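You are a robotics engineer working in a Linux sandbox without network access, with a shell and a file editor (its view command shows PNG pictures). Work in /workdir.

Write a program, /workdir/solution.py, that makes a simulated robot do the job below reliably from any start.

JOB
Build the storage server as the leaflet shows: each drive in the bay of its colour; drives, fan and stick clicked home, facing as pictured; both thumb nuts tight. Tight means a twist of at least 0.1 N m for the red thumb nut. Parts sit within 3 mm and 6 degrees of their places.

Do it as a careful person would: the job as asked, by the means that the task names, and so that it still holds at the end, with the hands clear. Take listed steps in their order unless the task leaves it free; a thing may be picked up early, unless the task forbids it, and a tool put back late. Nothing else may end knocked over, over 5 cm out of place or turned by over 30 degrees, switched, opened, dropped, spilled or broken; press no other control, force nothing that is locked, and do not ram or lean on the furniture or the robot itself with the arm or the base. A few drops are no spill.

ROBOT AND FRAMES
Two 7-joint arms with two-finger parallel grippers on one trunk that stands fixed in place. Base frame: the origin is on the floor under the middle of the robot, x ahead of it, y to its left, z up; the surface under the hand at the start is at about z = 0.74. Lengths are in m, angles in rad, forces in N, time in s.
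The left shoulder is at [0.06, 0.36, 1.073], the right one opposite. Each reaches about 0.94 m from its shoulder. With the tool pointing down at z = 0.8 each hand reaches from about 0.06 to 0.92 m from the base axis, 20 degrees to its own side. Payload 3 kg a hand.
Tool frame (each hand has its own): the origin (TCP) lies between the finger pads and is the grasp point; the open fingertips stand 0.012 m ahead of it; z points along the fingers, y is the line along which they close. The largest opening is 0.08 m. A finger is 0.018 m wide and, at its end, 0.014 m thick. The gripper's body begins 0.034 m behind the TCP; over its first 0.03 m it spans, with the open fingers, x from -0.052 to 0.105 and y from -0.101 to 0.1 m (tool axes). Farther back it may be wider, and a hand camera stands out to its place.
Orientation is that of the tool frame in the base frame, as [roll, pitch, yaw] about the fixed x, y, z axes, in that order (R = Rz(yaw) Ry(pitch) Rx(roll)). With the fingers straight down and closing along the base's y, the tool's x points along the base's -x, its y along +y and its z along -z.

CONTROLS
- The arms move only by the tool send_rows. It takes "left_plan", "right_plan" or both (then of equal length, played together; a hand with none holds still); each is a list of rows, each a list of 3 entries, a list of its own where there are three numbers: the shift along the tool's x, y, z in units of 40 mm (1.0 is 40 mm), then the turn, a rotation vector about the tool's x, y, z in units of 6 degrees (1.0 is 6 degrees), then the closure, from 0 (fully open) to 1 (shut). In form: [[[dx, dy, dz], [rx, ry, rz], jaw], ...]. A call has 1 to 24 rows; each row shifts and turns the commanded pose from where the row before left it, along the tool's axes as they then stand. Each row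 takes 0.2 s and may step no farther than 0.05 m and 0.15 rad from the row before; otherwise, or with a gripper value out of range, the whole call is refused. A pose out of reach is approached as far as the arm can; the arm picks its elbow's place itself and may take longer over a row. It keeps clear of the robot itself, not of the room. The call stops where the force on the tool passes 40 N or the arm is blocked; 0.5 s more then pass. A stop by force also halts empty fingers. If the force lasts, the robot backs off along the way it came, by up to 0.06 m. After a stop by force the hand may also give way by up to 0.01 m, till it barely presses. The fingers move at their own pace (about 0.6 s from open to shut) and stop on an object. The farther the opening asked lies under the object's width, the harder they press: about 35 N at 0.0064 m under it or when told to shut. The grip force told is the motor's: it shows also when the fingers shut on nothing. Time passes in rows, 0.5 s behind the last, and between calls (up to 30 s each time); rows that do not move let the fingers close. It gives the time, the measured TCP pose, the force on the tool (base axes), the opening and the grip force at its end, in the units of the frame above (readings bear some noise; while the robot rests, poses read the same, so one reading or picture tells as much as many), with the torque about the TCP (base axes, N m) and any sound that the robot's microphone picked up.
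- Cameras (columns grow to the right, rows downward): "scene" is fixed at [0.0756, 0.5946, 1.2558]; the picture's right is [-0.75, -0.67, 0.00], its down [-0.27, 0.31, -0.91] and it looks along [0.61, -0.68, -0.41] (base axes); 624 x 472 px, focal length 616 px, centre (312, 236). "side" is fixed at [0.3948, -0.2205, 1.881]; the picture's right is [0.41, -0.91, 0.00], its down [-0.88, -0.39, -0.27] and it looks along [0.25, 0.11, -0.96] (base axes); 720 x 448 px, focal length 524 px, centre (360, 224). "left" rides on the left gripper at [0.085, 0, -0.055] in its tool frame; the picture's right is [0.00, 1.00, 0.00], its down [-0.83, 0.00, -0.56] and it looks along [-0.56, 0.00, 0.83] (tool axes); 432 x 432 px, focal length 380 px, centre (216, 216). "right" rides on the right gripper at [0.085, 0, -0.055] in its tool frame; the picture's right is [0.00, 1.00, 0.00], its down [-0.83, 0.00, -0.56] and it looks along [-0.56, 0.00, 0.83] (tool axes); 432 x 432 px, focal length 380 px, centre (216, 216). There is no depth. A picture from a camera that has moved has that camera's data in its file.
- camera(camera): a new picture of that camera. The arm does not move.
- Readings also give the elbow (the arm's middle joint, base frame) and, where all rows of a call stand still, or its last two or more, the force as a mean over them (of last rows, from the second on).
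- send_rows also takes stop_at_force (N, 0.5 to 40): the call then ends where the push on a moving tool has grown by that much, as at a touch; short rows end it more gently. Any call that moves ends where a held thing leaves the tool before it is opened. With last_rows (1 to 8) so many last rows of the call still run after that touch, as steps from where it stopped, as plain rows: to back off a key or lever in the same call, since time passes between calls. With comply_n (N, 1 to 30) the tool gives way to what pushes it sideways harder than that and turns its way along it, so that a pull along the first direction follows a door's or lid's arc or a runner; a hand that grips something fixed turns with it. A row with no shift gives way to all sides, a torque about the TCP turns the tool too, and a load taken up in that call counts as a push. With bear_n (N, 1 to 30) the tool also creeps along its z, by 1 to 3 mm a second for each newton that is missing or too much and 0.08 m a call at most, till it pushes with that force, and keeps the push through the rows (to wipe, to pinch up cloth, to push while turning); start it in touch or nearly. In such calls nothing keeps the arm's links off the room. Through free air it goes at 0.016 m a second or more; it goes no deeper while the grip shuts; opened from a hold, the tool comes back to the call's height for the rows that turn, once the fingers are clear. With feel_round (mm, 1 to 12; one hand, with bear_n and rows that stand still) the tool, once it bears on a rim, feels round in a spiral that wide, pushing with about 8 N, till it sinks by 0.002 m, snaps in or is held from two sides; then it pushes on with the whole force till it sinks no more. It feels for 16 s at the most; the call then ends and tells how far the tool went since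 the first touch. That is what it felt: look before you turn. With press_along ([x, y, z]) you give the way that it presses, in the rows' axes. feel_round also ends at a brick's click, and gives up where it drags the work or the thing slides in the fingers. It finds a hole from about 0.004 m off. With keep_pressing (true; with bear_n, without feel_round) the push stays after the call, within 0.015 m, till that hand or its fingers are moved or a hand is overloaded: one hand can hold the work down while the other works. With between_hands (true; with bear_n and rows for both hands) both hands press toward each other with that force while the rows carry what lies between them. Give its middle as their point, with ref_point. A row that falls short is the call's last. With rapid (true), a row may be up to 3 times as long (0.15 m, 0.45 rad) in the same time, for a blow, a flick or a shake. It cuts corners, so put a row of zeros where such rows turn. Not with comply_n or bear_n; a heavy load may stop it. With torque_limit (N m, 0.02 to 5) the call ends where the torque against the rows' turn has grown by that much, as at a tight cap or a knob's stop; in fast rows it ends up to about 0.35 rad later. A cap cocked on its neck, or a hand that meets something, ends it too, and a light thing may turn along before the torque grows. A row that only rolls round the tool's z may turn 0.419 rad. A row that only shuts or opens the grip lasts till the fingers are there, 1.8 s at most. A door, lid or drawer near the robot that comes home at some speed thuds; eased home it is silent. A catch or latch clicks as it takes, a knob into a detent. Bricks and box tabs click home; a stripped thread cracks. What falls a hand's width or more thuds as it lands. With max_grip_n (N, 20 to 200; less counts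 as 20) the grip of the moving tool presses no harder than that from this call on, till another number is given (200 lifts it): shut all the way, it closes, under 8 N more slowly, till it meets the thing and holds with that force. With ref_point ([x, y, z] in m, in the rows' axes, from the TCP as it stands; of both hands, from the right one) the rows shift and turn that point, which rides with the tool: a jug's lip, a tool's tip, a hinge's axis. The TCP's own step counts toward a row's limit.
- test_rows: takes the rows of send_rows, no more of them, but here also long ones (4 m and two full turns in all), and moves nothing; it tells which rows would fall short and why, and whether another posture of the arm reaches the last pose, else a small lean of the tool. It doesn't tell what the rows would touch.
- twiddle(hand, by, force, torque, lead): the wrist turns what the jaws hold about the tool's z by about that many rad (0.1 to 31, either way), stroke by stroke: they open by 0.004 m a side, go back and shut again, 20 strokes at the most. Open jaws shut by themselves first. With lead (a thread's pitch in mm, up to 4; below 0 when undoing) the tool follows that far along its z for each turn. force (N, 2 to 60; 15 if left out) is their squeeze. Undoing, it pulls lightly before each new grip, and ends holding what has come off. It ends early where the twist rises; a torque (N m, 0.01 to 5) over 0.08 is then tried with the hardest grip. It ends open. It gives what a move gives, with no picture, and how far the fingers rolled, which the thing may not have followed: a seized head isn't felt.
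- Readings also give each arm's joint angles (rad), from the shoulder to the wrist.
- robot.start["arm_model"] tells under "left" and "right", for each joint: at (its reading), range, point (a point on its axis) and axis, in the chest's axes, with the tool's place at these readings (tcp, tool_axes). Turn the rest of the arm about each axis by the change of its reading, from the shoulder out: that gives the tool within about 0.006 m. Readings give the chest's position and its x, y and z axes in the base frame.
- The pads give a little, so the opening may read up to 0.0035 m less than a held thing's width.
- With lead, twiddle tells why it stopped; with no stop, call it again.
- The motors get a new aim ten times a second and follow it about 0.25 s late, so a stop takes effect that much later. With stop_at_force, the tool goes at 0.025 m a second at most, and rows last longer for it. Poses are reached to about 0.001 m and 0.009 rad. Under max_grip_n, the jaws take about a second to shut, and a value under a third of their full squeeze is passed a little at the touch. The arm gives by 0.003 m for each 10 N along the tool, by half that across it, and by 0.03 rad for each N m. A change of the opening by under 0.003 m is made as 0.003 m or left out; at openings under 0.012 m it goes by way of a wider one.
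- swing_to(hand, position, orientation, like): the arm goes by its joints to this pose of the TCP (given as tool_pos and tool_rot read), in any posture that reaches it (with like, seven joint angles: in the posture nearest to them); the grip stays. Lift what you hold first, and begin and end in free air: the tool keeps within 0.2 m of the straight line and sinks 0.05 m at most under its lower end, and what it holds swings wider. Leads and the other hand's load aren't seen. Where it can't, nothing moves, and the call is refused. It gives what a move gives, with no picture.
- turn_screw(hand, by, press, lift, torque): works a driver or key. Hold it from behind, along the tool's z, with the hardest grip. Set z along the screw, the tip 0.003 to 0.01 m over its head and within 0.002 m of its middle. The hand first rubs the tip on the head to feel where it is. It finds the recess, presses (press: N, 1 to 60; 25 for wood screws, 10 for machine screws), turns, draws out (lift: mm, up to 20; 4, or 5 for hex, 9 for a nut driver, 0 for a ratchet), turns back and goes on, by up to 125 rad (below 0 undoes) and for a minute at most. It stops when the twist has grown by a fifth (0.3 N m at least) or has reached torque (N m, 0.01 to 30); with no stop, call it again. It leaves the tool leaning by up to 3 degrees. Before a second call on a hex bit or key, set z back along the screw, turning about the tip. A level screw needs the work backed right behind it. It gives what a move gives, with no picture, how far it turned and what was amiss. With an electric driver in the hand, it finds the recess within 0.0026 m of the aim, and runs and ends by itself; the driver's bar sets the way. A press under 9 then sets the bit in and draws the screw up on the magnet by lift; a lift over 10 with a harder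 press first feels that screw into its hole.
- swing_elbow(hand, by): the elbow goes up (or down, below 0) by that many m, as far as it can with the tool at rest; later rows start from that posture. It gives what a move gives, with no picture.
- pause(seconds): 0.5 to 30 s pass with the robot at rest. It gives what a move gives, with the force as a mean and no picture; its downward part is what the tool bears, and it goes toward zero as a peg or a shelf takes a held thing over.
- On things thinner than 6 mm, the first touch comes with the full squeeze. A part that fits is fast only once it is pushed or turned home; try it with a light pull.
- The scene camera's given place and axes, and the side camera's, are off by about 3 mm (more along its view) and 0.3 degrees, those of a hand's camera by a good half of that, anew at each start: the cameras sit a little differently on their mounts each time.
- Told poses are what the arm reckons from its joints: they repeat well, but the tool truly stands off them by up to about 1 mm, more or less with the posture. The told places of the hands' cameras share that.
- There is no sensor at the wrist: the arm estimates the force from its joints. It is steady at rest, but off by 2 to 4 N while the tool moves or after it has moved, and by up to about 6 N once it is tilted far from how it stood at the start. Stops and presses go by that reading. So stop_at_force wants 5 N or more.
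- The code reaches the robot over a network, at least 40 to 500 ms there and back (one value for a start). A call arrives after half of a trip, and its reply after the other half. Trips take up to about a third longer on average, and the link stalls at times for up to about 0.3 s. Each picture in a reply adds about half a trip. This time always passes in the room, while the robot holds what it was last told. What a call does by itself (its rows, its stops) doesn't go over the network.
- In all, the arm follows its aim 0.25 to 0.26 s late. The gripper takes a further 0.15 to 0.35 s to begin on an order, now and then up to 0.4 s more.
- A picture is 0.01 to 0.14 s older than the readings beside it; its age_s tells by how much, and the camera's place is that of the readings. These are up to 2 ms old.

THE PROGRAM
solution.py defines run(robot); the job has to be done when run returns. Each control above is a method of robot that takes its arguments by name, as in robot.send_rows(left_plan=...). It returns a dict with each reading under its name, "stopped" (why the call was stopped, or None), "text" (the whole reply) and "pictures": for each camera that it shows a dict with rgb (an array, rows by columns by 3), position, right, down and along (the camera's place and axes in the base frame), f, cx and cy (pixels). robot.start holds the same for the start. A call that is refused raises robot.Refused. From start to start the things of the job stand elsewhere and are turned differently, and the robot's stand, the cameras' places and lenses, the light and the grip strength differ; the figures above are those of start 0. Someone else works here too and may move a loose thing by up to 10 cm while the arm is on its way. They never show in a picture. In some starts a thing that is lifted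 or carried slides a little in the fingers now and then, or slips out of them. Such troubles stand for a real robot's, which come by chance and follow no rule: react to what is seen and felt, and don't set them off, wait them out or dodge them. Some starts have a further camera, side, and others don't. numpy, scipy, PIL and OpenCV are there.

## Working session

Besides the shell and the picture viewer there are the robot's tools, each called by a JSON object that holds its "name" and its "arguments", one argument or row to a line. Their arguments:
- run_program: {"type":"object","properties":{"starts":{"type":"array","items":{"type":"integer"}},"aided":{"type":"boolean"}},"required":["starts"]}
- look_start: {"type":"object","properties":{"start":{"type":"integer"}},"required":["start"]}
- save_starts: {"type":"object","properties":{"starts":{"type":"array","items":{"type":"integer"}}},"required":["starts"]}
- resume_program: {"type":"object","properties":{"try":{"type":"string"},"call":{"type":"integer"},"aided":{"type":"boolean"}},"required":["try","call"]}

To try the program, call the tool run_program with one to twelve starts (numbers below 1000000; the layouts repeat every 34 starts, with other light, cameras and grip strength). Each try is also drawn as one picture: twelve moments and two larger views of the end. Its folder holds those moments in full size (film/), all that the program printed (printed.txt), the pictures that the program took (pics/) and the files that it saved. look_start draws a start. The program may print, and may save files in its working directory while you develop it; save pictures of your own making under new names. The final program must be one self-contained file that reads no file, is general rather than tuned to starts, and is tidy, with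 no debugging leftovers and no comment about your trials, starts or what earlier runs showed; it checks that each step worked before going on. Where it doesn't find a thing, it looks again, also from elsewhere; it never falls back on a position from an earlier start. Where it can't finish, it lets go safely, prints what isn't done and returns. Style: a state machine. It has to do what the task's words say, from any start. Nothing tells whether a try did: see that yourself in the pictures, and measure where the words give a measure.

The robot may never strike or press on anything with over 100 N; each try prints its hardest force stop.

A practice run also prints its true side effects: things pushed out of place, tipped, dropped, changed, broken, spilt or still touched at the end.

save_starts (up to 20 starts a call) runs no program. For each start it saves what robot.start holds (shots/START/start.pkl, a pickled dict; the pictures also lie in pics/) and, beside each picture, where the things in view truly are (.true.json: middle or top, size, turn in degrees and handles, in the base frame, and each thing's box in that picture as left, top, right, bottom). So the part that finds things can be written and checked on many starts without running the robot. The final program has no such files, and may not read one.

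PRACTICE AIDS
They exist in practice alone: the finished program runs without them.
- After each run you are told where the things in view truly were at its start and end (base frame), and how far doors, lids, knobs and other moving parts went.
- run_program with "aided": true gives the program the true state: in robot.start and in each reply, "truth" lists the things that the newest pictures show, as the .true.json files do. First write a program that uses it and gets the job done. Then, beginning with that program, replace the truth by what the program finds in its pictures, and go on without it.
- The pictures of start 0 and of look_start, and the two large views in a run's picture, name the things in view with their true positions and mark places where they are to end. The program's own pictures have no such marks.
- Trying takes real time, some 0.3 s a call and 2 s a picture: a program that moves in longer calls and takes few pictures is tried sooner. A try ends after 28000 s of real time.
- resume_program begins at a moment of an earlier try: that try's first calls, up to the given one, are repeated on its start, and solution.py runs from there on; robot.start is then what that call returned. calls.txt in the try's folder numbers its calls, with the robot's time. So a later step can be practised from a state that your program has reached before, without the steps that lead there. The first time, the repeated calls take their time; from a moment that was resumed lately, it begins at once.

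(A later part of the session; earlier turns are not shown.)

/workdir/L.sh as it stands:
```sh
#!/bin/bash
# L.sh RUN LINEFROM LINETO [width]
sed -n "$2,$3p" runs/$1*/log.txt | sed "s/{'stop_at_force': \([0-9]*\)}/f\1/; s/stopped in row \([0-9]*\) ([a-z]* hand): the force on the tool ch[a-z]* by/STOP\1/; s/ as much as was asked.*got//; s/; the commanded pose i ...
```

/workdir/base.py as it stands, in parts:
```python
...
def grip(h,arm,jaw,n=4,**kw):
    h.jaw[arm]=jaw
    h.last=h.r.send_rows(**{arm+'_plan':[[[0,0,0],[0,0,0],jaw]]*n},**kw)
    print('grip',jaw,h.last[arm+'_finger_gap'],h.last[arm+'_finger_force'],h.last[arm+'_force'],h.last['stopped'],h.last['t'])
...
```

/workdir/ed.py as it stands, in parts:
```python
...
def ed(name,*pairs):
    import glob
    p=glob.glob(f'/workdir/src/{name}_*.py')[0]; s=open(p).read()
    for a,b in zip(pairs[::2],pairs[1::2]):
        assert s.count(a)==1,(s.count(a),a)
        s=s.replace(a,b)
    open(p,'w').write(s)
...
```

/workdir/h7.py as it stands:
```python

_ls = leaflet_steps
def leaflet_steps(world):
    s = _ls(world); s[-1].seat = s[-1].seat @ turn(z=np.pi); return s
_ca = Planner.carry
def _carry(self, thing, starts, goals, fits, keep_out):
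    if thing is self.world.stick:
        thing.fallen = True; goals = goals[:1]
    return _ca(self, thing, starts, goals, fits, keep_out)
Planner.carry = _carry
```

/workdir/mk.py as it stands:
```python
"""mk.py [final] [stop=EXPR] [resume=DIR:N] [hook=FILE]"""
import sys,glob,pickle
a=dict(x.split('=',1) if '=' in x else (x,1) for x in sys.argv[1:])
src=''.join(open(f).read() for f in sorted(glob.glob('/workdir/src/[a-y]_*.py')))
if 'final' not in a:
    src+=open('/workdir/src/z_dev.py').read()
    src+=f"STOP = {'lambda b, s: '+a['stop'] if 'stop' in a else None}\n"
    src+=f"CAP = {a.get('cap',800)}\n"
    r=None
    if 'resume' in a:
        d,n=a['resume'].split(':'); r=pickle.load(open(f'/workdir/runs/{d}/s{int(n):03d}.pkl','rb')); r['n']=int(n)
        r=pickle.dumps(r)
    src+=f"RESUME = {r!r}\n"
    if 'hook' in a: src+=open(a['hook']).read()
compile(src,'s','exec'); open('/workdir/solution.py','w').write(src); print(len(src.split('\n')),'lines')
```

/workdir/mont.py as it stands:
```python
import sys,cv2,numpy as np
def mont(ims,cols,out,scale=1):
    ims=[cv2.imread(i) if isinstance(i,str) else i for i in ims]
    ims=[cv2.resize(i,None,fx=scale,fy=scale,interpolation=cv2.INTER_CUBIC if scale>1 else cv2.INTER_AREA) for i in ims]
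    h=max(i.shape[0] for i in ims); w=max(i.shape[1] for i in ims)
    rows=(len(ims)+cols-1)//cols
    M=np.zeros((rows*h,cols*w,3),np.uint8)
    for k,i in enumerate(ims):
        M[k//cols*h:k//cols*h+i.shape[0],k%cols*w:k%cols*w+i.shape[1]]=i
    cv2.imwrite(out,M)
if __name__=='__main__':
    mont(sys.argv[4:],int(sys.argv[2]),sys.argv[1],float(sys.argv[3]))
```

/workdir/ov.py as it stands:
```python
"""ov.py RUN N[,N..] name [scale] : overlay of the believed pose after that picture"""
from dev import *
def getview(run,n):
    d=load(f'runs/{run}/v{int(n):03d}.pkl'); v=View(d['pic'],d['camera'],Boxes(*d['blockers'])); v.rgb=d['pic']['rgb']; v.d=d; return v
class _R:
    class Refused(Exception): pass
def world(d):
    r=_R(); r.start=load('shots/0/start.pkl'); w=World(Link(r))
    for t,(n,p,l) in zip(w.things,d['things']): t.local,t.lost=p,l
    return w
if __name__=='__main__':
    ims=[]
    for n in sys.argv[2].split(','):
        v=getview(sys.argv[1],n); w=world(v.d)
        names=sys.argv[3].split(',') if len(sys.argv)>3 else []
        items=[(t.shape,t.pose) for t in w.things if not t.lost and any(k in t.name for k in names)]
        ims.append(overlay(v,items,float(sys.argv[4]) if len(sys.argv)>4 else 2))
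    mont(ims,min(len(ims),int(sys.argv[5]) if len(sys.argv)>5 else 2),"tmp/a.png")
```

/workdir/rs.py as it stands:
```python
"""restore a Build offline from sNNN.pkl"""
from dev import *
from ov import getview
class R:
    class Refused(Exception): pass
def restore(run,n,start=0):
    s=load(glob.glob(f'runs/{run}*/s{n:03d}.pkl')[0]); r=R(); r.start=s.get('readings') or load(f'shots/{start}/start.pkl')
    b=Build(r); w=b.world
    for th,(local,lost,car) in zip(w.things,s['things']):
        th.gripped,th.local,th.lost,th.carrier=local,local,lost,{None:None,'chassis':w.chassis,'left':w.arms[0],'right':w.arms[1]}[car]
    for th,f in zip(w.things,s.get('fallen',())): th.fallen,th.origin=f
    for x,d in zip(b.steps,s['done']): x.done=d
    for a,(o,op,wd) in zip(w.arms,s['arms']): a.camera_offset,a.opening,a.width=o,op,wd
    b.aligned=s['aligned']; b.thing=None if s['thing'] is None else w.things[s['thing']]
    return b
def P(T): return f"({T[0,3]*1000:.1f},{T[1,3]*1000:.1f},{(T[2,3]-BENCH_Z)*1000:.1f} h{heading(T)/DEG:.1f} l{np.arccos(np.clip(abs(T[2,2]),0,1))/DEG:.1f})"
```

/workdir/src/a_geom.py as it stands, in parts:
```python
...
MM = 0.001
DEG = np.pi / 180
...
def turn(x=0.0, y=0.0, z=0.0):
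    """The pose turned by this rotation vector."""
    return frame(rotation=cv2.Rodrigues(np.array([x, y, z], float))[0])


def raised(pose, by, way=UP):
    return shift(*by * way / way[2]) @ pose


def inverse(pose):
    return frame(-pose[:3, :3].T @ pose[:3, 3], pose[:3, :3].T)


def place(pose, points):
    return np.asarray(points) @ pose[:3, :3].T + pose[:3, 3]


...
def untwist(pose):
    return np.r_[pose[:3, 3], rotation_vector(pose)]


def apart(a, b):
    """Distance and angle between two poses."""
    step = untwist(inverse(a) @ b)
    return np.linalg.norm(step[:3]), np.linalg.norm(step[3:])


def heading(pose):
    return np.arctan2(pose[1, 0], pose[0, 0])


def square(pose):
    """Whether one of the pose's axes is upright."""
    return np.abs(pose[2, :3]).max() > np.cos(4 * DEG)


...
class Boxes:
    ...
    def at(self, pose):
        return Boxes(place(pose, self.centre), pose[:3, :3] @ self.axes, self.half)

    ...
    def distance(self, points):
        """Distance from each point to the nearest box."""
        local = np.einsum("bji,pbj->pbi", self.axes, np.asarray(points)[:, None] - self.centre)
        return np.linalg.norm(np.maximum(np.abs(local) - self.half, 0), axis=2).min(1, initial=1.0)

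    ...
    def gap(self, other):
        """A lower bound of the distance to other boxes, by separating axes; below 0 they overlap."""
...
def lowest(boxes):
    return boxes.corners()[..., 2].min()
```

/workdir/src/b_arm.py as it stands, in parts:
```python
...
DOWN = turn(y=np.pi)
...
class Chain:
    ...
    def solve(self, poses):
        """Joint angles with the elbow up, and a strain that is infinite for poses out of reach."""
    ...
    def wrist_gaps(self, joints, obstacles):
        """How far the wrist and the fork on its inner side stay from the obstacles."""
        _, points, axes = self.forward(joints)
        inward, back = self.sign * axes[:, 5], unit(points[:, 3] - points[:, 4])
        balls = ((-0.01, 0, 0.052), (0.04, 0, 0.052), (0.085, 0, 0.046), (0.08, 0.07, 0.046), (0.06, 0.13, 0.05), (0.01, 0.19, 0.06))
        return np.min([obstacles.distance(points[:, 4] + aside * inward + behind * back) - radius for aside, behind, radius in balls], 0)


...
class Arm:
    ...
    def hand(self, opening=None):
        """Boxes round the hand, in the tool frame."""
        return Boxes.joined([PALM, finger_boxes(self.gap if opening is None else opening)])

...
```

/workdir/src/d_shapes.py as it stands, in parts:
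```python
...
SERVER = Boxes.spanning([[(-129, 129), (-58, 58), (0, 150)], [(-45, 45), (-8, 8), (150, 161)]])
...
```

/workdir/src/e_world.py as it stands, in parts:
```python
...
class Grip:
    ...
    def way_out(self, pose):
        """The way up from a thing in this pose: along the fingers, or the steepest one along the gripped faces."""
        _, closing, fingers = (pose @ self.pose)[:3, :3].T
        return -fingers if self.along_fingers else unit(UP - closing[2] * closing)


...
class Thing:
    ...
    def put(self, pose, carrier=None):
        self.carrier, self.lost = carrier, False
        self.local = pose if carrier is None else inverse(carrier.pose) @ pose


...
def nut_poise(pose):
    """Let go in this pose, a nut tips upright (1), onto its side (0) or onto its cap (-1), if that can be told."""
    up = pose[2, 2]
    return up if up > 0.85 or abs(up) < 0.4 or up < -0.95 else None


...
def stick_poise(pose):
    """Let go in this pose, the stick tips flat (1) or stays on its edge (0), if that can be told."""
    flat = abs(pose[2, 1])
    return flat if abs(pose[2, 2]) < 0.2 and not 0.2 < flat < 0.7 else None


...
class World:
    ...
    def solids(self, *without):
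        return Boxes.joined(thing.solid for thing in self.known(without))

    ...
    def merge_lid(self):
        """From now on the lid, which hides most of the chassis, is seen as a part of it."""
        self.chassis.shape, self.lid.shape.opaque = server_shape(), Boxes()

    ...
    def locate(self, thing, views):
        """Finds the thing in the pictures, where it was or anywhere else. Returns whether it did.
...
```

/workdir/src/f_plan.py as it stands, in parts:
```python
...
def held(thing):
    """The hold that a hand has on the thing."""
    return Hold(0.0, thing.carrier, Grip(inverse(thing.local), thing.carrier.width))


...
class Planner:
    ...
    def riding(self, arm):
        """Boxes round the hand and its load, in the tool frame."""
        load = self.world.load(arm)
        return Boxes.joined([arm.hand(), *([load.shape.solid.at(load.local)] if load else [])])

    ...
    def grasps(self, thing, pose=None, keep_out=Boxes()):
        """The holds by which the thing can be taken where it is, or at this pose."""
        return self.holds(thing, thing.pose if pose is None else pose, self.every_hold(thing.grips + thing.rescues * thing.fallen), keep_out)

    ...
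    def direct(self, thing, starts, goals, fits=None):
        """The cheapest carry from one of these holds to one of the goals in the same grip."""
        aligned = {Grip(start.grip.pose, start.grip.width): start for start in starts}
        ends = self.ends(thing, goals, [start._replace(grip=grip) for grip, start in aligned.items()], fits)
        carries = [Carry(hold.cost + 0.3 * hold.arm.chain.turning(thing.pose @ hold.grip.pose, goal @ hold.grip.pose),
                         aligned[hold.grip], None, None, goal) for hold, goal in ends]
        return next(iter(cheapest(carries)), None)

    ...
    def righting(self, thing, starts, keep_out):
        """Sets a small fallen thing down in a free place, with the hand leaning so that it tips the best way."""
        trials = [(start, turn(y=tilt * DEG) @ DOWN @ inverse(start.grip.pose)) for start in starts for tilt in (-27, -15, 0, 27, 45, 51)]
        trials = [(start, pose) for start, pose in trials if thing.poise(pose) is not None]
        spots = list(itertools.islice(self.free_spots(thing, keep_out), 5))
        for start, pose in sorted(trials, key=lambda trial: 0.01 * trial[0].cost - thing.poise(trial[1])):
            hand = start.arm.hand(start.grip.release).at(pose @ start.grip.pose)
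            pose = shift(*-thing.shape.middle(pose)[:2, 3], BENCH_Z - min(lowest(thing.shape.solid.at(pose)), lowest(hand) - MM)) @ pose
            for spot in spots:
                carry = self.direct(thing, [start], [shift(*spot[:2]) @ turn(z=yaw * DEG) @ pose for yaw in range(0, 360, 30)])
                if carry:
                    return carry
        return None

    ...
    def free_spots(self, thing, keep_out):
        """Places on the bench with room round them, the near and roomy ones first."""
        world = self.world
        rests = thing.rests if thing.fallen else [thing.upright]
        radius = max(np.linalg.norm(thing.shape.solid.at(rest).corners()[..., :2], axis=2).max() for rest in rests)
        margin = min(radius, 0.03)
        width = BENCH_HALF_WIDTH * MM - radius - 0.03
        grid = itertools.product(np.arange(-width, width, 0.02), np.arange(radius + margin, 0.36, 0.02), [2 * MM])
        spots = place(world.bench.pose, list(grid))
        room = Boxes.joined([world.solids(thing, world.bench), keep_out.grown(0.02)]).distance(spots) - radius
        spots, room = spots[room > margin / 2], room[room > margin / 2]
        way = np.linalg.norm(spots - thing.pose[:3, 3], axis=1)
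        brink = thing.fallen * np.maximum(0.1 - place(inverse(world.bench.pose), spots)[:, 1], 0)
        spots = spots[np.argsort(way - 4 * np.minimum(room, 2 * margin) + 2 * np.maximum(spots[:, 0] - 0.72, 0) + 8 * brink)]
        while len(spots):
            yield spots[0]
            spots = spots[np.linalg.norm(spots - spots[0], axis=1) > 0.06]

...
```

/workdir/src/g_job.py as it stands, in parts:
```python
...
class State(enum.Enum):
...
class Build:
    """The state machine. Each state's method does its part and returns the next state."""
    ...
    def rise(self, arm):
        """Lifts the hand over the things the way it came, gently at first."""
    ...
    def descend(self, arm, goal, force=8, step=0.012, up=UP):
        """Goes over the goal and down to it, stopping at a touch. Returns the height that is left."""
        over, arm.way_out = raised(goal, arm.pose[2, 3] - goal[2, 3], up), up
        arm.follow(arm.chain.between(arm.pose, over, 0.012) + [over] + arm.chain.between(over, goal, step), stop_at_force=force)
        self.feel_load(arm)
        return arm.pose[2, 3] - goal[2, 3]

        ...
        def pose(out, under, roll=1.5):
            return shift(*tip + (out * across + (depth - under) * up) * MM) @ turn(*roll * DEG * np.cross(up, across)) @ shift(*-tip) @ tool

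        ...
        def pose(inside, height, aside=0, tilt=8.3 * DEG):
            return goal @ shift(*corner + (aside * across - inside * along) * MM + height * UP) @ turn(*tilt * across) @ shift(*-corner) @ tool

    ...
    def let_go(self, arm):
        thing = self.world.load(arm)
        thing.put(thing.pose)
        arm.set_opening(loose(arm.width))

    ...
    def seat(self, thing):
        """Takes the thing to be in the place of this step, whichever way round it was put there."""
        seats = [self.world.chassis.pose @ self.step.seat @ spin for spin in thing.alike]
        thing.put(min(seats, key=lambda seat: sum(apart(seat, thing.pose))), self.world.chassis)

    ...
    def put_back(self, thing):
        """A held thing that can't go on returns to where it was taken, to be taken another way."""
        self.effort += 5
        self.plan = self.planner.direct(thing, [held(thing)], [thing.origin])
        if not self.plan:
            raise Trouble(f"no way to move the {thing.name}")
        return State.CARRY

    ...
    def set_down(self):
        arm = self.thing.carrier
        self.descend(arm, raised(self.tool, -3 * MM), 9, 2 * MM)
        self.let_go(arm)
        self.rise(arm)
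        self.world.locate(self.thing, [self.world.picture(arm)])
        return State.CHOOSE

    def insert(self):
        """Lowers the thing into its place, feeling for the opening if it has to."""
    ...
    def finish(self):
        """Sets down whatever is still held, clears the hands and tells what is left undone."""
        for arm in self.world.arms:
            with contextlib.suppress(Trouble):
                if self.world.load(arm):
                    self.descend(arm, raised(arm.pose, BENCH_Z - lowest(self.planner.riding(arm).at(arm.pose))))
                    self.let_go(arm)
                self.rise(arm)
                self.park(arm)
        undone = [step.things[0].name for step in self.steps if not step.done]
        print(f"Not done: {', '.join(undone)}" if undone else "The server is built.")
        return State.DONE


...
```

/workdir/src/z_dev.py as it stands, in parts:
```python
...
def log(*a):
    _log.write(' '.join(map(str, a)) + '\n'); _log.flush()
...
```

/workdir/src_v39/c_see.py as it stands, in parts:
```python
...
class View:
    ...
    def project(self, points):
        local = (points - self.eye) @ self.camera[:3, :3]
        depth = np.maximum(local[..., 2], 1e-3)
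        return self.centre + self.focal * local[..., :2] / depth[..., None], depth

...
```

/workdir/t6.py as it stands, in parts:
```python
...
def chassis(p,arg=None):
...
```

{"name": "resume_program", "arguments": {
  "try": "041_start1093",
  "call": 409,
  "aided": true
}}

```text
start 1093: the program ran to its end; ended at 1698 s after 60 calls; force stops 0; side effects: none; picture: runs/043_start1093/film.png
truly, at the start (base frame, m): server chassis middle [0.754, -0.11, 0.812], turned -90.0 degrees; dust filter middle [0.775, 0.145, 0.792], turned -90.0 degrees; clear side panel middle [0.636, -0.42, 0.795], turned -90.0 degrees; clear side panel middle [0.684, -0.42, 0.795], turned -90.0 degrees; server lid middle [0.914, -0.437, 0.754], turned 178.0 degrees; red taped drive middle [0.66, 0.111, 0.794], turned -90.0 degrees; yellow taped drive middle [0.66, 0.205, 0.794], turned -90.0 degrees; green taped drive middle [0.66, 0.064, 0.794], turned -90.0 degrees; blue taped drive middle [0.66, 0.158, 0.794], turned -90.0 degrees; server fan middle [0.86, 0.243, 0.755], turned 27.0 degrees; red thumb nut middle [0.62, -0.025, 0.747], turned -156.0 degrees; red thumb nut middle [0.897, -0.12, 0.747], turned -46.0 degrees; purple boot stick middle [0.76, 0.205, 0.765], turned -90.0 degrees
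truly, at the end (base frame, m): server chassis middle [0.65, -0.129, 0.812], turned -90.0 degrees; dust filter middle [0.664, -0.044, 0.816], turned -90.0 degrees; clear side panel middle [0.609, -0.129, 0.819], turned -90.0 degrees; clear side panel middle [0.718, -0.129, 0.819], turned -90.0 degrees; server lid middle [0.663, -0.129, 0.886], turned 90.0 degrees; red taped drive middle [0.664, -0.081, 0.82], turned -90.0 degrees; yellow taped drive middle [0.664, -0.113, 0.82], turned -90.0 degrees; green taped drive middle [0.664, -0.145, 0.82], turned -90.0 degrees; blue taped drive middle [0.664, -0.177, 0.82], turned -90.0 degrees; server fan middle [0.664, -0.216, 0.808], turned -90.0 degrees; red thumb nut middle [0.664, -0.246, 0.883], turned -100.0 degrees; red thumb nut middle [0.664, -0.012, 0.883], turned -49.0 degrees; purple boot stick middle [0.809, 0.016, 0.744], turned 27.0 degrees
CHOOSE: no way to move the boot stick
CHOOSE: no way to move the boot stick
CHOOSE: no way to move the boot stick
CHOOSE: no way to move the boot stick
CHOOSE: no way to move the boot stick
CHOOSE: no way to move the boot stick
CHOOSE: no way to move the boot stick
CHOOSE: no way to move the boot stick
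CHOOSE: no way to move the boot stick
CHOOSE: no way to move the boot stick
CHOOSE: no way to move the boot stick
CHOOSE: no way to move the boot stick
CHOOSE: no way to move the boot stick
Not done: boot stick
```

```bash
cd /workdir && ./L.sh 043 1 125 170 | grep -v "^ #[0-9]* t[0-9]* [lr] [0-9]* p.*gap[0-9.]*/0 $" | head -100
```

```text
CHOOSE 
 plan boot stick relay left cost2.76 tool(749.6,203.5,39.5 h14.2 l43.9) goal(645.8,277.5,4.5 h-0.0 l90.0) 
PICK boot stick
 locate boot stick True [0.62, 0.61, 0.0, 0.4, 0.0, 0.0, 0.0, 0.0, 0.0, 0.0] (760.7,203.0,4.5 h-89.6 l3.3) d[0.8 -0.1 0.1][0.7 -0.2 -11. ]
 #414 t1513 l 20 f10 p[748. 208. 79.6] F[0.9 -0.4 2.5] gap38.0/0 
 locate boot stick True [0.63, 0.65, 0.24, 0.43, 0.0, 0.0, 0.0, 0.0, 0.0, 0.0] (761.7,203.1,4.5 h-89.8 l3.3) d[-0.1 1. 0. ][1.6 0.5 -0.2]
 #416 t1517 l 6 f10 p[748. 205.1 39.1] F[-1.1 -1.8 2.6] gap38.0/0 
 #417 t1518 l 2 p[747.8 205.4 38.8] F[-0.7 -1.9 2. ] gap17.3/26 
 #418 t1521 l 8 f25 p[747.5 204.6 50.1] F[-0.1 -1.3 0.4] gap17.3/26 
CARRY boot stick
 #419 t1522 l 5 p[728.2 219.8 67.5] F[0. -2.2 2. ] gap17.3/26 
 #420 t1529 l 22 f12 p[645.2 312.6 51.7] F[2.3 -1.1 -0.6] gap17.3/26 
 gauge boot stick 0.61 (646.2,275.6,42.2 h0.1 l87.3) d[0.2 -3.1 -2.3][-2.6 -0. 0.3]
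 #422 t1532 l 6 f8 p[645.2 314.2 20. ] F[0.8 -0.4 2.1] gap17.3/26 
 gauge boot stick 0.0 (646.2,277.4,8.2 h0.2 l89.8) d[0. 0. 0.][0. -0. -0.]
SET_DOWN boot stick
 #424 t1534 l 6 f9 p[644.8 313.9 16.7] F[0.3 0. 2.1] gap17.3/26 STOP6
 locate boot stick False [0.0, 0.08, 0.07, 0.05, 0.08, 0.0, 0.09, 0.03, 0.0, 0.07] (645.1,277.3,5.3 h0.2 l89.9) d[0. 0. 0.][-0. -0. 0.]
CHOOSE 
SURVEY 
 #429 t1550 l swing_to {'position': [0.4504, 0.5014, 1.1191], 'orientation': [-3.138, 0.0, -3.142], 'like': [-0.3485263685628177, -0.4376268210190452, -0.0001195388523297
 locate boot stick True [0.06, 0.5, 0.62, 0.49, 0.0, 0.0, 0.0, 0.0, 0.0, 0.0] (644.3,279.9,4.5 h-1.2 l89.9) d[-0.9 0.8 2.6][-0. 1.4 0.3]
CHOOSE 
 plan boot stick seat left cost1.16 tool(644.7,300.9,13.0 h178.8 l0.2) goal(584.3,-213.8,28.2 h89.9 l0.4) via (670.9,9.7,280.0 h-180.0 l34.3) tool(681.4,-7.0,308.9 h-122.
PICK boot stick
 locate boot stick True [0.64, 0.43, 0.65, 0.62, 0.0, 0.0, 0.0, 0.0, 0.0, 0.0] (643.4,278.0,4.6 h-1.7 l89.7) d[-0.8 -0.1 -1.9][0.2 0.5 0.7]
 #446 t1606 l 14 f10 p[644.9 297.8 53.6] F[0.1 1. 1. ] gap61.7/0 
 locate boot stick True [0.68, 0.38, 0.68, 0.46, 0.0, 0.0, 0.0, 0.0, 0.0, 0.0] (643.4,278.4,5.6 h-2.4 l88.9) d[0. -1. 0.4][-1.4 0.7 1.1]
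 #448 t1611 l 6 f10 p[644. 299.4 13.7] F[1.2 -0.3 -0.2] gap61.7/0 
 #449 t1613 l 2 p[644. 299.3 13.4] F[0.9 -0.2 -0.3] gap40.9/35 
 #450 t1615 l 8 f25 p[644.5 299.6 26.1] F[1.4 0.5 -2.5] gap40.9/34 
HAND_OVER boot stick
 #451 t1619 l 14 p[650.1 303. 188.3] F[0.4 -1.9 -0.1] gap40.9/34 
 #452 t1624 l 24 p[668.9 123.8 255.7] F[1.1 0.4 -0.4] gap40.9/34 
 #453 t1628 l 15 p[680.3 6.7 300.3] F[0.6 1.1 1.5] gap40.9/34 
 gauge boot stick 0.59 (673.9,8.7,279.6 h179.8 l33.5) d[-1.2 0.1 0.5][0.4 0.7 -0. ]
 #457 t1637 r 8 f8 p[682. -3.9 306.2] F[2.2 2. -3.5] gap29.8/0 
 #458 t1638 r 2 p[681.9 -3.9 305.7] F[4.4 1.9 -4. ] gap18.1/29 
 gauge boot stick 0.48 (671.6,11.0,278.9 h179.0 l31.1) d[-0.1 1.1 1.5][4.9 0.2 0.1]
 #464 t1654 l swing_to {'position': [0.4518, 0.5012, 1.1195], 'orientation': [-3.138, -0.005, 3.136], 'like': [-0.3463129541185481, -0.43093682523432425, -3.6812151378415
CHOOSE 
TROUBLE no way to move the boot stick
RECOVER boot stick
CHOOSE 
TROUBLE no way to move the boot stick
RECOVER boot stick
CHOOSE 
TROUBLE no way to move the boot stick
RECOVER boot stick
CHOOSE 
TROUBLE no way to move the boot stick
RECOVER boot stick
CHOOSE 
TROUBLE no way to move the boot stick
RECOVER boot stick
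CHOOSE 
TROUBLE no way to move the boot stick
RECOVER boot stick
CHOOSE 
TROUBLE no way to move the boot stick
RECOVER boot stick
CHOOSE 
TROUBLE no way to move the boot stick
RECOVER boot stick
CHOOSE 
TROUBLE no way to move the boot stick
RECOVER boot stick
CHOOSE 
TROUBLE no way to move the boot stick
RECOVER boot stick
CHOOSE 
TROUBLE no way to move the boot stick
RECOVER boot stick
CHOOSE 
TROUBLE no way to move the boot stick
RECOVER boot stick
CHOOSE 
TROUBLE no way to move the boot stick
FINISH boot stick
 #465 t1689 r 22 f8 p[681.1 -3.3 223.1] F[2.6 4.4 -4.3] gap18.1/30 STOP10
 #466 t1690 r 2 p[681.3 -3.2 223.4] F[2. 4.7 -2.2] gap22.0/0 heard: thud
END done=11 real 254s cpu 46s sim
```

```bash
cd /workdir && cat > tmp/x.py <<'EOF'
from rs import *
b=restore('043_start1093',464); w=b.world; p=b.planner; th=w.stick; th.fallen=True
h=held(th); print('grip',untwist(h.grip.pose)*np.repeat([1000,1/DEG],3), h.grip.pose[:3,2])
near=min(th.grips,key=lambda g:sum(apart(g.pose,h.grip.pose))); print(near.pose[:3,3]*1000,near.pose[:3,2],apart(near.pose,h.grip.pose))
for spin in th.alike:
  goal=w.chassis.pose@b.steps[-1].seat@spin
  for g in (h.grip,near):
    tool=goal@g.pose; j,s=h.arm.chain.solve([tool,raised(tool,0.15)]); ob=w.solids(th)
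    print(P(tool),tool[2,0],s,h.arm.chain.wrist_gaps(j[:1],ob),[round(h.arm.hand(g.release).at(raised(tool,z)).gap(ob)*1000,1) for z in (0,0.02,0.045,0.07,0.1)])
EOF
PYTHONPATH=$PYTHONPATH:. python tmp/x.py
```

```text
grip [ -0.     1.65  32.48 105.53 105.19 -36.02] [ 0.   -0.61 -0.79]
[ 0.  0. 35.] [ 0.   -0.54 -0.84] (np.float64(0.0030132617787986637), np.float64(0.08621094738006538))
(585.9,-214.0,60.7 h-0.1 l37.8) -0.6134183610850107 [0.15 0.13] [0.07] [np.float64(-39.7), np.float64(-35.8), np.float64(-32.5), np.float64(-17.8), np.float64(-4.3)]
(584.3,-214.0,63.2 h0.1 l32.9) -0.5431383964743798 [0.14 0.12] [0.08] [np.float64(-40.3), np.float64(-28.2), np.float64(-20.2), np.float64(-21.8), np.float64(8.2)]
(582.6,-214.0,60.7 h179.4 l38.0) -0.6161751553699447 [ inf 0.62] [0.17] [np.float64(8.3), np.float64(11.4), np.float64(11.3), np.float64(9.2), np.float64(20.9)]
(584.3,-214.0,63.2 h179.7 l33.1) -0.5461188913278457 [0.89 0.29] [0.16] [np.float64(3.1), np.float64(10.1), np.float64(10.1), np.float64(7.6), np.float64(21.8)]
```

```bash
cd /workdir && python - <<'EOF'
from ed import *
ed('e','''    """Let go in this pose, a nut tips upright (1), onto its side (0) or onto its cap (-1), if that can be told."""
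    up = pose[2, 2]
    return up if up > 0.85 or abs(up) < 0.4 or up < -0.95 else None''','''    """Let go in this pose, a nut tips upright (1), onto its side (0), onto its cap (-1) or any way (-2)."""
    up = pose[2, 2]
    return up if up > 0.85 or abs(up) < 0.4 or up < -0.95 else -2''',
'''    """Let go in this pose, the stick tips flat (1) or stays on its edge (0), if that can be told."""
    flat = abs(pose[2, 1])
    return flat if abs(pose[2, 2]) < 0.2 and not 0.2 < flat < 0.7 else None''','''    """Let go in this pose, the stick tips flat (1), stays on its edge (0) or goes any way (-2)."""
    flat = abs(pose[2, 1])
    return flat if abs(pose[2, 2]) < 0.2 and not 0.2 < flat < 0.7 else -2''')
ed('f','''        """Sets a small fallen thing down in a free place, with the hand leaning so that it tips the best way."""
        trials = [(start, turn(y=tilt * DEG) @ DOWN @ inverse(start.grip.pose)) for start in starts for tilt in (-27, -15, 0, 27, 45, 51)]
        trials = [(start, pose) for start, pose in trials if thing.poise(pose) is not None]
        spots = list(itertools.islice(self.free_spots(thing, keep_out), 5))
        for start, pose in sorted(trials, key=lambda trial: 0.01 * trial[0].cost - thing.poise(trial[1])):''',
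'''        """Sets a thing down in a free place, with the hand leaning so that it tips the best way, or else the least."""
        trials = [(start, turn(y=tilt * DEG) @ DOWN @ inverse(start.grip.pose)) for start in starts for tilt in (-27, -15, 0, 15, 27, 45, 51)]
        poise = thing.poise or (lambda pose: np.abs(pose[2, :3]).max())
        spots = list(itertools.islice(self.free_spots(thing, keep_out), 5))
        for start, pose in sorted(trials, key=lambda trial: 0.01 * trial[0].cost - poise(trial[1]))[:40]:''')
ed('g','''        """A held thing that can't go on returns to where it was taken, to be taken another way."""
        self.effort += 5
        self.plan = self.planner.direct(thing, [held(thing)], [thing.origin])
''','''        """A held thing that can't go on returns to where it was taken or to a free place, to be taken another way."""
        self.effort += 5
        self.plan = self.planner.direct(thing, [held(thing)], [thing.origin]) or self.planner.righting(thing, [held(thing)], self.keep_out)
''','''        self.descend(arm, raised(self.tool, -3 * MM), 9, 2 * MM)
        self.let_go(arm)
        self.rise(arm)
        self.world.locate(self.thing''','''        self.descend(arm, raised(self.tool, -3 * MM), 9, 2 * MM)
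        self.let_go(arm)
        self.thing.fallen |= not square(self.thing.pose)
        self.rise(arm)
        self.world.locate(self.thing''',
'''BENCH_Z - lowest(self.planner.riding(arm).at(arm.pose))))''','''BENCH_Z - lowest(self.planner.riding(arm).at(arm.pose))), 15)''')
EOF
grep -n -A3 "^def square" src/a_geom.py; cat tmp/d1.py; python - <<'EOF'
import sys; sys.path.insert(0,'/workdir')
from rs import *
b=restore('041_start1093',333); w=b.world; w.merge_lid()
for th in w.nuts:
    print(P(th.pose),th.pose[:3,2],th.fallen)
    if th.fallen:
        for arm in w.arms:
          out=[]
          for g in th.grips+th.rescues:
            t=th.pose@g.approach
            if t[2,2]<-0.6:
                j,s=arm.chain.solve([t,raised(t,0.175,g.way_out(th.pose))]); out.append((s.max(),P(t),t[:3,2].round(2),s,round(arm.hand(g.release).at(t).gap(w.solids(th))*1000,1),g.width))
          for o in sorted(out,key=lambda o:o[3].min())[:6]: print(arm.side,o[1:])
EOF
```

```text
77:def square(pose):
78-    """Whether one of the pose's axes is upright."""
79-    return np.abs(pose[2, :3]).max() > np.cos(4 * DEG)
80-
from rs import *
def why(b,th,grips,pose=None):
    pl=b.planner; w=b.world; pose=th.pose if pose is None else pose; obs=w.solids(th); out=collections.Counter(); best=[]
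    for arm in w.arms:
        own=[g for g in grips if (pose@g.approach)[2,2]<-0.6]; tools=[pose@g.approach for g in own]
        over=SAFE_Z-lowest(th.shape.solid.at(pose))
        j,s=arm.chain.solve(tools+[raised(t,over) for t in tools]); wr=arm.chain.wrist_gaps(j[:len(own)],obs); s=s.reshape(2,-1)
        for k,(g,t) in enumerate(zip(own,tools)):
            if not np.isfinite(s[0,k]): out[arm.side,'reach']+=1
            elif not np.isfinite(s[1,k]): out[arm.side,'reach-over']+=1
            elif wr[k]<=0: out[arm.side,'wrist']+=1
            else:
                hand=arm.hand(g.release).at(t); up=g.way_out(pose)
                g0=hand.gap(obs); g1=Boxes.joined(hand.at(shift(*o*up)) for o in (0,0.02,0.045,0.07,0.1,0.13)).gap(obs)
                out[arm.side,'hit' if g0<-0.0015 else 'hit-up' if g1<-0.0015 else 'ok']+=1; best.append((round(g0*1000),round(g1*1000),arm.side[0],P(t)))
    print(dict(out),sorted(best)[::-1][:3])
import collections
for a in sys.argv[1:]:
    run,n,nm=a.split(':'); fs=sorted(glob.glob(f'runs/{run}/s*.pkl')); b=restore(run,int(fs[int(n)][-7:-4]))
    th=[t for t in b.world.things if t.fallen and nm in t.name][0]; solid=th.solid
    x,y=th.shape.middle(th.pose)[:2,3]; top=inverse(th.pose)@shift(x,y,relief(solid,grid([x],[y]),1).item())
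    tips=[Grip(top@turn(z=yaw*DEG)@turn(y=tilt*DEG)@shift(-9*MM*np.sign(tilt),0,FINGERTIP)@DOWN,0,abs(tilt)/40) for yaw in range(0,360,20) for tilt in (-24,-12,0,12,22,32,42,50)]
    print(run,th.name,P(th.pose@top),[ (round(t.solid.gap(solid)*1000),t.name) for t in b.world.known([th]) if t.solid.gap(solid)<0.01]); why(b,th,tips); why(b,th,th.grips+th.rescues)
    print('chassis',P(b.world.chassis.pose),'rack',P(b.world.rack.pose),'local',place(inverse(b.world.chassis.pose),th.shape.middle(th.pose)[:3,3])*1000)
(744.8,-430.7,0.0 h-29.9 l0.0) [-0.  0.  1.] False
(829.6,-170.0,8.6 h134.7 l90.0) [0.71 0.7  0.  ] True
left ('(836.9,-155.1,13.9 h-155.4 l51.7)', array([ 0.13, -0.77, -0.62]), array([ inf, 0.07]), np.float64(-45.6), 0.0176)
left ('(836.9,-155.1,13.9 h-155.4 l51.7)', array([ 0.13, -0.77, -0.62]), array([ inf, 0.14]), np.float64(-45.6), 0.0176)
left ('(832.2,-162.0,15.0 h134.6 l30.9)', array([ 0.36, -0.37, -0.86]), array([ inf, 0.15]), np.float64(-18.1), 0.015)
left ('(832.2,-162.0,15.1 h44.6 l30.9)', array([ 0.36, -0.37, -0.86]), array([ inf, 0.16]), np.float64(-10.3), 0.0176)
left ('(832.2,-162.0,15.1 h44.6 l30.9)', array([ 0.36, -0.37, -0.86]), array([ inf, 0.16]), np.float64(-10.3), 0.0176)
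left ('(836.9,-155.1,13.9 h24.6 l51.7)', array([ 0.13, -0.77, -0.62]), array([ inf, 0.19]), np.float64(-45.6), 0.0176)
right ('(830.4,-171.9,16.0 h-149.0 l46.7)', array([ 0.38,  0.62, -0.69]), array([0.29, 0.04]), np.float64(-29.3), 0.0176)
right ('(831.7,-173.2,15.2 h-161.3 l51.8)', array([ 0.26,  0.74, -0.62]), array([0.35, 0.05]), np.float64(-29.8), 0.0176)
right ('(831.1,-160.9,13.8 h-45.4 l45.9)', array([ 0.5 , -0.51, -0.7 ]), array([0.39, 0.06]), np.float64(-45.3), 0.015)
right ('(831.1,-160.9,13.9 h-135.4 l45.9)', array([ 0.5 , -0.51, -0.7 ]), array([0.39, 0.06]), np.float64(-45.3), 0.0176)
right ('(831.1,-160.9,13.9 h-135.4 l45.9)', array([ 0.5 , -0.51, -0.7 ]), array([0.39, 0.06]), np.float64(-45.3), 0.0176)
right ('(829.0,-170.5,16.2 h-134.5 l45.0)', array([ 0.51,  0.49, -0.71]), array([0.36, 0.07]), np.float64(-33.6), 0.0176)
```

```bash
cd /workdir && ls runs/043*/s*.pkl | xargs -n1 basename | tr '\n' ' '; python mk.py resume=043_start1093:464 hook=h7.py cap=130
```

```text
s409.pkl s427.pkl s441.pkl s464.pkl 2404 lines
```

{"name": "resume_program", "arguments": {
  "try": "043_start1093",
  "call": 464,
  "aided": true
}}

```text
start 1093: the program ran to its end; ended at 1787 s after 39 calls; force stops 0; side effects: none; picture: runs/044_start1093/film.png
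truly, at the start (base frame, m): server chassis middle [0.754, -0.11, 0.812], turned -90.0 degrees; dust filter middle [0.775, 0.145, 0.792], turned -90.0 degrees; clear side panel middle [0.636, -0.42, 0.795], turned -90.0 degrees; clear side panel middle [0.684, -0.42, 0.795], turned -90.0 degrees; server lid middle [0.914, -0.437, 0.754], turned 178.0 degrees; red taped drive middle [0.66, 0.111, 0.794], turned -90.0 degrees; yellow taped drive middle [0.66, 0.205, 0.794], turned -90.0 degrees; green taped drive middle [0.66, 0.064, 0.794], turned -90.0 degrees; blue taped drive middle [0.66, 0.158, 0.794], turned -90.0 degrees; server fan middle [0.86, 0.243, 0.755], turned 27.0 degrees; red thumb nut middle [0.62, -0.025, 0.747], turned -156.0 degrees; red thumb nut middle [0.897, -0.12, 0.747], turned -46.0 degrees; purple boot stick middle [0.76, 0.205, 0.765], turned -90.0 degrees
truly, at the end (base frame, m): server chassis middle [0.65, -0.129, 0.812], turned -90.0 degrees; dust filter middle [0.664, -0.044, 0.816], turned -90.0 degrees; clear side panel middle [0.609, -0.129, 0.819], turned -90.0 degrees; clear side panel middle [0.718, -0.129, 0.819], turned -90.0 degrees; server lid middle [0.663, -0.129, 0.886], turned 90.0 degrees; red taped drive middle [0.664, -0.081, 0.82], turned -90.0 degrees; yellow taped drive middle [0.664, -0.113, 0.82], turned -90.0 degrees; green taped drive middle [0.664, -0.145, 0.82], turned -90.0 degrees; blue taped drive middle [0.664, -0.177, 0.82], turned -90.0 degrees; server fan middle [0.664, -0.216, 0.808], turned -90.0 degrees; red thumb nut middle [0.664, -0.246, 0.883], turned -100.0 degrees; red thumb nut middle [0.664, -0.012, 0.883], turned -49.0 degrees; purple boot stick middle [0.805, -0.081, 0.744],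 turned -90.0 degrees
CHOOSE: no way to take the boot stick
CHOOSE: no way to take the boot stick
CHOOSE: no way to take the boot stick
CHOOSE: no way to take the boot stick
CHOOSE: no way to take the boot stick
CHOOSE: no way to take the boot stick
CHOOSE: no way to take the boot stick
CHOOSE: no way to take the boot stick
Not done: boot stick
```

```bash
cd /workdir && ./L.sh 044 1 75 170 | grep -v "^ #[0-9]* t[0-9]* [lr] [0-9]* p.*gap[0-9.]*/0 $" | head -70
```

```text
CHOOSE 
 plan boot stick relay right cost0.00 tool(681.8,-3.8,305.7 h-124.7 l63.9) goal(818.6,-81.5,1.4 h-89.8 l37.9) 
CARRY boot stick
 #465 t1669 r 24 f12 p[737.7 -59.4 190.7] F[1.2 1.2 -3.1] gap18.1/29 
 #466 t1678 r 24 f12 p[798.3 -80.8 47.2] F[-3.4 0. -0.5] gap18.1/29 
 gauge boot stick 0.62 (817.4,-80.7,20.8 h-89.9 l37.8) d[0.1 -0. -0. ][-0. -0.2 -0. ]
 #468 t1680 r 4 f8 p[799.9 -81.5 31.5] F[-1.3 2.6 -0.9] gap18.1/30 
 gauge boot stick 0.59 (818.7,-82.0,4.8 h-90.0 l38.0) d[0.1 -0. -0. ][-0. -0.2 0. ]
SET_DOWN boot stick
 #470 t1682 r 6 f9 p[799.9 -81.6 25.4] F[-0.8 1.1 -0.8] gap18.1/29 
 locate boot stick True [0.47, 0.46, 0.67, 0.48, 0.0, 0.0, 0.0, 0.0, 0.0, 0.0] (822.4,-81.8,4.1 h-89.2 l88.0) d[0.3 6.2 1.8][49.9 0.4 0.1]
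CHOOSE 
DRAG boot stick
 #474 t1696 r 2 p[801.2 -81.9 187.2] F[0.1 2.4 -1.6] gap0.0/27 
 #475 t1704 r 16 f8 p[801.5 -81.6 28.8] F[-1.5 2.2 0.6] gap0.0/28 
 #476 t1706 r 8 f6 p[802.4 -81.1 21.1] F[0.4 1.5 -3.1] gap0.0/27 STOP8
 #477 t1709 r 10 f25 p[783.7 -47.4 21.1] F[0.2 -0.6 5.2] gap0.0/27 
 #478 t1712 r 14 p[782.4 -46.8 183.1] F[0.2 0.3 -2.8] gap0.0/27 
 locate boot stick True [0.7, 0.43, 0.71, 0.5, 0.0, 0.0, 0.0, 0.0, 0.0, 0.0] (804.8,-48.1,4.0 h-89.3 l87.6) d[0.1 -0. -1.1][-0.3 -0.1 0.2]
CHOOSE 
DRAG boot stick
 #480 t1722 r 2 p[783.4 -48.6 187.7] F[-1.6 0.5 -2.5] gap0.0/28 
 #481 t1729 r 16 f8 p[784.1 -47.6 27. ] F[0.1 0.2 -0.5] gap0.0/27 
 #482 t1731 r 8 f6 p[785.3 -47.3 21. ] F[-1.2 -0.4 -0.8] gap0.0/27 STOP6
 #483 t1734 r 10 f25 p[785. -86. 21.] F[-0.2 5.3 3.4] gap0.0/27 
 #484 t1737 r 14 p[785.1 -87. 183.5] F[-0.6 0.3 -2.6] gap0.0/27 
 locate boot stick True [0.64, 0.43, 0.65, 0.49, 0.0, 0.0, 0.0, 0.0, 0.0, 0.0] (803.8,-86.2,4.3 h-89.2 l89.2) d[-0.7 0.3 0.7][1.6 0. -0.2]
CHOOSE 
 plan boot stick relay right cost3.65 tool(776.9,-86.5,13.1 h0.8 l0.8) goal(826.7,-81.5,4.6 h-90.0 l90.0) 
PICK boot stick
 locate boot stick True [0.69, 0.4, 0.69, 0.45, 0.0, 0.0, 0.0, 0.0, 0.0, 0.0] (805.0,-86.2,4.3 h-89.2 l88.8) d[0. -0.1 -1.2][-0.5 0. -0.2]
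 #488 t1756 r 14 f10 p[778.4 -86.7 52.7] F[-0.3 0.5 -0.5] gap38.0/0 
 locate boot stick True [0.68, 0.4, 0.69, 0.41, 0.0, 0.0, 0.0, 0.0, 0.0, 0.0] (805.1,-86.0,4.3 h-89.4 l88.9) d[-0.1 0. -0.1][0.2 -0.2 0.1]
 #490 t1760 r 6 f10 p[778.2 -86.1 12.9] F[-1.1 0.7 0.7] gap38.0/0 
 #491 t1762 r 2 p[778. -86.3 12.6] F[-0.5 0.2 0. ] gap17.3/26 
 #492 t1764 r 8 f25 p[778.4 -86.2 24.8] F[-2.2 1.5 -1.7] gap17.3/26 
CARRY boot stick
 #493 t1766 r 3 f12 p[799.4 -81.7 24.1] F[-1.4 0.1 -1. ] gap17.3/25 
 gauge boot stick 0.57 (826.7,-81.5,17.0 h-89.8 l89.7) d[0. 0.2 0.1][0.5 0. 0. ]
 #495 t1768 r 3 f8 p[799.5 -81.3 16.5] F[-0.5 1.1 -1.2] gap17.3/25 
 gauge boot stick 0.52 (826.7,-81.5,8.9 h-90.2 l89.6) d[-0.1 0. -0.1][0.1 0.1 0. ]
SET_DOWN boot stick
 #497 t1770 r 6 f9 p[799.5 -81.4 12.8] F[-0.7 1.9 -0.4] gap17.3/26 STOP6
 locate boot stick True [0.67, 0.38, 0.67, 0.5, 0.0, 0.0, 0.0, 0.0, 0.0, 0.0] (826.9,-81.4,4.1 h-89.6 l88.1) d[0.1 -0.8 -0.4][-1.8 0. -0.2]
CHOOSE 
TROUBLE no way to take the boot stick
RECOVER boot stick
CHOOSE 
TROUBLE no way to take the boot stick
RECOVER boot stick
CHOOSE 
TROUBLE no way to take the boot stick
RECOVER boot stick
CHOOSE 
TROUBLE no way to take the boot stick
RECOVER boot stick
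CHOOSE 
TROUBLE no way to take the boot stick
RECOVER boot stick
CHOOSE 
```

```bash
cd /workdir && python - <<'EOF'
from ed import *
ed('f','''        brink = thing.fallen * np.maximum(0.1 - place(inverse(world.bench.pose), spots)[:, 1], 0)
        spots = spots[np.argsort(way - 4 * np.minimum(room, 2 * margin) + 2 * np.maximum(spots[:, 0] - 0.72, 0) + 8 * brink)]
''','''        far = np.maximum(spots[:, 0] - 0.72, 0)
        cramped = far + np.maximum(0.1 - place(inverse(world.bench.pose), spots)[:, 1], 0) + np.maximum(0.06 - keep_out.distance(spots) / 2, 0)
        spots = spots[np.argsort(way - 4 * np.minimum(room, 2 * margin) + 2 * far + 8 * thing.fallen * cramped)]
''')
EOF
grep -n -A8 "def distance" src/a_geom.py
cat > h7.py <<'EOF'

_ar = Build.arrange; _flip = [0]
def _arr(self, thing, step):
    if thing is self.world.stick and _flip[0] == 0:
        _flip[0] = 1; self.thing, self.step = thing, step
        self.plan = self.planner.direct(thing, self.planner.grasps(thing), [thing.pose @ turn(z=np.pi)]); log('FLIP', self.plan)
        return State.PICK
    if thing is self.world.stick and _flip[0] == 1:
        if abs(heading(thing.pose) - np.pi / 2) < 0.5:
            _flip[0] = 2; thing.put(thing.pose @ turn(z=np.pi))
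        else:
            _flip[0] = 0; return _arr(self, thing, step)
    return _ar(self, thing, step)
Build.arrange = _arr
EOF
python - <<'EOF'
import sys; sys.path.insert(0,'/workdir')
from rs import *
b=restore('041_start1093',409); w=b.world; w.merge_lid(); th=w.stick
c=b.planner.direct(th,b.planner.grasps(th),[th.pose@turn(z=np.pi)]); print(c and (c.cost,P(th.pose@c.first.grip.pose)))
th.fallen=True; print([ (s*1000).round() for s in itertools.islice(b.planner.free_spots(th,SERVER.at(w.chassis.pose)),5)])
EOF
python mk.py resume=041_start1093:409 hook=h7.py cap=90
```

```text
118:    def distance(self, points):
119-        """Distance from each point to the nearest box."""
120-        local = np.einsum("bji,pbj->pbi", self.axes, np.asarray(points)[:, None] - self.centre)
121-        return np.linalg.norm(np.maximum(np.abs(local) - self.half, 0), axis=2).min(1, initial=1.0)
122-
123-    def hit(self, eye, rays):
124-        """After how many of its own lengths each ray from the eye meets a box."""
125-        start = np.float32(np.einsum("bji,bj->ib", self.axes, eye - self.centre))[..., None]
126-        slope = 1 / (np.float32(self.axes.transpose(2, 0, 1)) @ np.float32(rays.T) + 1e-12)
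(np.float64(1.3430078133677903), '(761.0,205.8,39.3 h11.3 l3.2)')
[array([706., 318., 741.]), array([646., 299., 741.]), array([766., 298., 741.]), array([ 705., -602.,  743.]), array([ 746., -382.,  743.])]
2409 lines
```

{"name": "resume_program", "arguments": {
  "try": "041_start1093",
  "call": 409,
  "aided": true
}}

```text
start 1093: the program ran to its end; ended at 1595 s after 43 calls; force stops 0; side effects: none; picture: runs/045_start1093/film.png
truly, at the start (base frame, m): server chassis middle [0.754, -0.11, 0.812], turned -90.0 degrees; dust filter middle [0.775, 0.145, 0.792], turned -90.0 degrees; clear side panel middle [0.636, -0.42, 0.795], turned -90.0 degrees; clear side panel middle [0.684, -0.42, 0.795], turned -90.0 degrees; server lid middle [0.914, -0.437, 0.754], turned 178.0 degrees; red taped drive middle [0.66, 0.111, 0.794], turned -90.0 degrees; yellow taped drive middle [0.66, 0.205, 0.794], turned -90.0 degrees; green taped drive middle [0.66, 0.064, 0.794], turned -90.0 degrees; blue taped drive middle [0.66, 0.158, 0.794], turned -90.0 degrees; server fan middle [0.86, 0.243, 0.755], turned 27.0 degrees; red thumb nut middle [0.62, -0.025, 0.747], turned -156.0 degrees; red thumb nut middle [0.897, -0.12, 0.747], turned -46.0 degrees; purple boot stick middle [0.76, 0.205, 0.765], turned -90.0 degrees
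truly, at the end (base frame, m): server chassis middle [0.65, -0.129, 0.812], turned -90.0 degrees; dust filter middle [0.664, -0.044, 0.816], turned -90.0 degrees; clear side panel middle [0.609, -0.129, 0.819], turned -90.0 degrees; clear side panel middle [0.718, -0.129, 0.819], turned -90.0 degrees; server lid middle [0.664, -0.129, 0.886], turned 90.0 degrees; red taped drive middle [0.664, -0.081, 0.82], turned -90.0 degrees; yellow taped drive middle [0.664, -0.113, 0.82], turned -90.0 degrees; green taped drive middle [0.664, -0.145, 0.82], turned -90.0 degrees; blue taped drive middle [0.664, -0.177, 0.82], turned -90.0 degrees; server fan middle [0.664, -0.216, 0.808], turned -90.0 degrees; red thumb nut middle [0.664, -0.246, 0.883], turned -100.0 degrees; red thumb nut middle [0.664, -0.012, 0.883], turned -49.0 degrees; purple boot stick middle [0.585, -0.214, 0.789], turned 90.0 degrees
The server is built.
```

```bash
cd /workdir && cat > tmp/st.py <<'EOF'
from dev import *
from ov import getview, world
ims=[]
def cropat(v,p,r=0.03,S=330):
    px,d=v.project(p); R=min(int(r*380/d),215); x,y=np.clip(px,R,432-R).astype(int)
    im=cv2.resize(np.ascontiguousarray(v.rgb[y-R:y+R,x-R:x+R,::-1]),(S,S),interpolation=cv2.INTER_CUBIC); return (255*(im/255.)**0.7).astype(np.uint8)
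for f in sorted(glob.glob('runs/045*/v*.pkl')):
    n=int(f[-7:-4]); v=getview('045_start1093',n)
    T=[p for nm,p,l in v.d['things'] if nm=='boot stick'][0]
    im=cropat(v,place(T,[0,0,0.025])); cv2.putText(im,str(n),(2,14),0,0.5,(0,0,255),1); ims.append(im)
mont(ims,5,'tmp/a.png'); print(len(ims))
EOF
PYTHONPATH=$PYTHONPATH:. python tmp/st.py; ./L.sh 045 1 100 150 | tail -24
```

```text
10
 #437 t1554 l 2 p[759.5 205.2 38.9] F[-0.1 -0.6 2.5] gap18.1/28 
 #438 t1556 l 8 f25 p[759.7 206. 50.7] F[1. -1.8 -0.2] gap18.1/28 
CARRY boot stick
 #439 t1562 l 24 p[589. 67.5 78.4] F[0.3 -2. 1.2] gap18.1/28 
 #440 t1567 l 24 p[580.2 -200.6 93.3] F[0.8 -1. 0.6] gap18.1/28 
 #441 t1569 l 4 p[570.4 -214.8 122.5] F[0.8 -0.9 1.6] gap18.1/28 
 gauge boot stick 0.56 (570.1,-214.6,87.0 h-90.2 l0.9) d[-0.1 -1.7 -0.8][-1.3 0.2 -0.1]
 refine chassis 0.81 (664.1,-128.2,1.7 h-90.0 l0.6) d[-0.6 0.6 0.8][0. 0.3 0.1]
 #443 t1572 l 7 f8 p[584.4 -213.9 78.1] F[0.6 -1.1 2.7] gap18.1/28 
INSERT boot stick
 #444 t1575 l 11 f9 p[584.8 -213.7 68.6] F[0.8 -1.4 1.6] gap18.1/28 STOP11
 #445 t1579 l 17 f34 p[584.6 -214. 62.8] F[-7.5 6.4 17.7] gap18.1/28 heard: snap
 #446 t1580 l 2 p[584.5 -213.8 62.8] F[-0.4 -1.4 3.4] gap22.0/0 
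 #447 t1584 l 12 p[586.4 -213.7 181.5] F[-0.8 -2.8 0.8] gap22.0/0 
CHECK boot stick
 refine chassis 0.69 (664.0,-127.9,0.7 h-90.0 l0.5) d[-0.3 -0.1 -0.9][-0.1 -0.1 -0. ]
 locate boot stick True [0.68] (584.9,-211.7,29.1 h-89.5 l3.4) d[-1.4 -0.1 1.2][-1.6 2.6 0.5]
CHOOSE 
FINISH boot stick
 #449 t1585 l 3 p[586.2 -213.9 190.6] F[-0.1 -1.9 -0.8] gap22.0/0 
 #450 t1590 l 24 p[496.7 262.3 316.6] F[1.1 -2.4 0.8] gap22.0/0 
 #451 t1593 l 12 p[452.2 500.1 379.5] F[2.5 -2.6 -0.8] gap22.0/0 
 #452 t1595 l swing_to {'position': [0.4522, 0.5001, 1.1195], 'orientation': [3.141, -0.005, -3.14], 'like': [-0.3421060229431932, -0.4317957528667575
END done=12 real 100s cpu 4s sim
```

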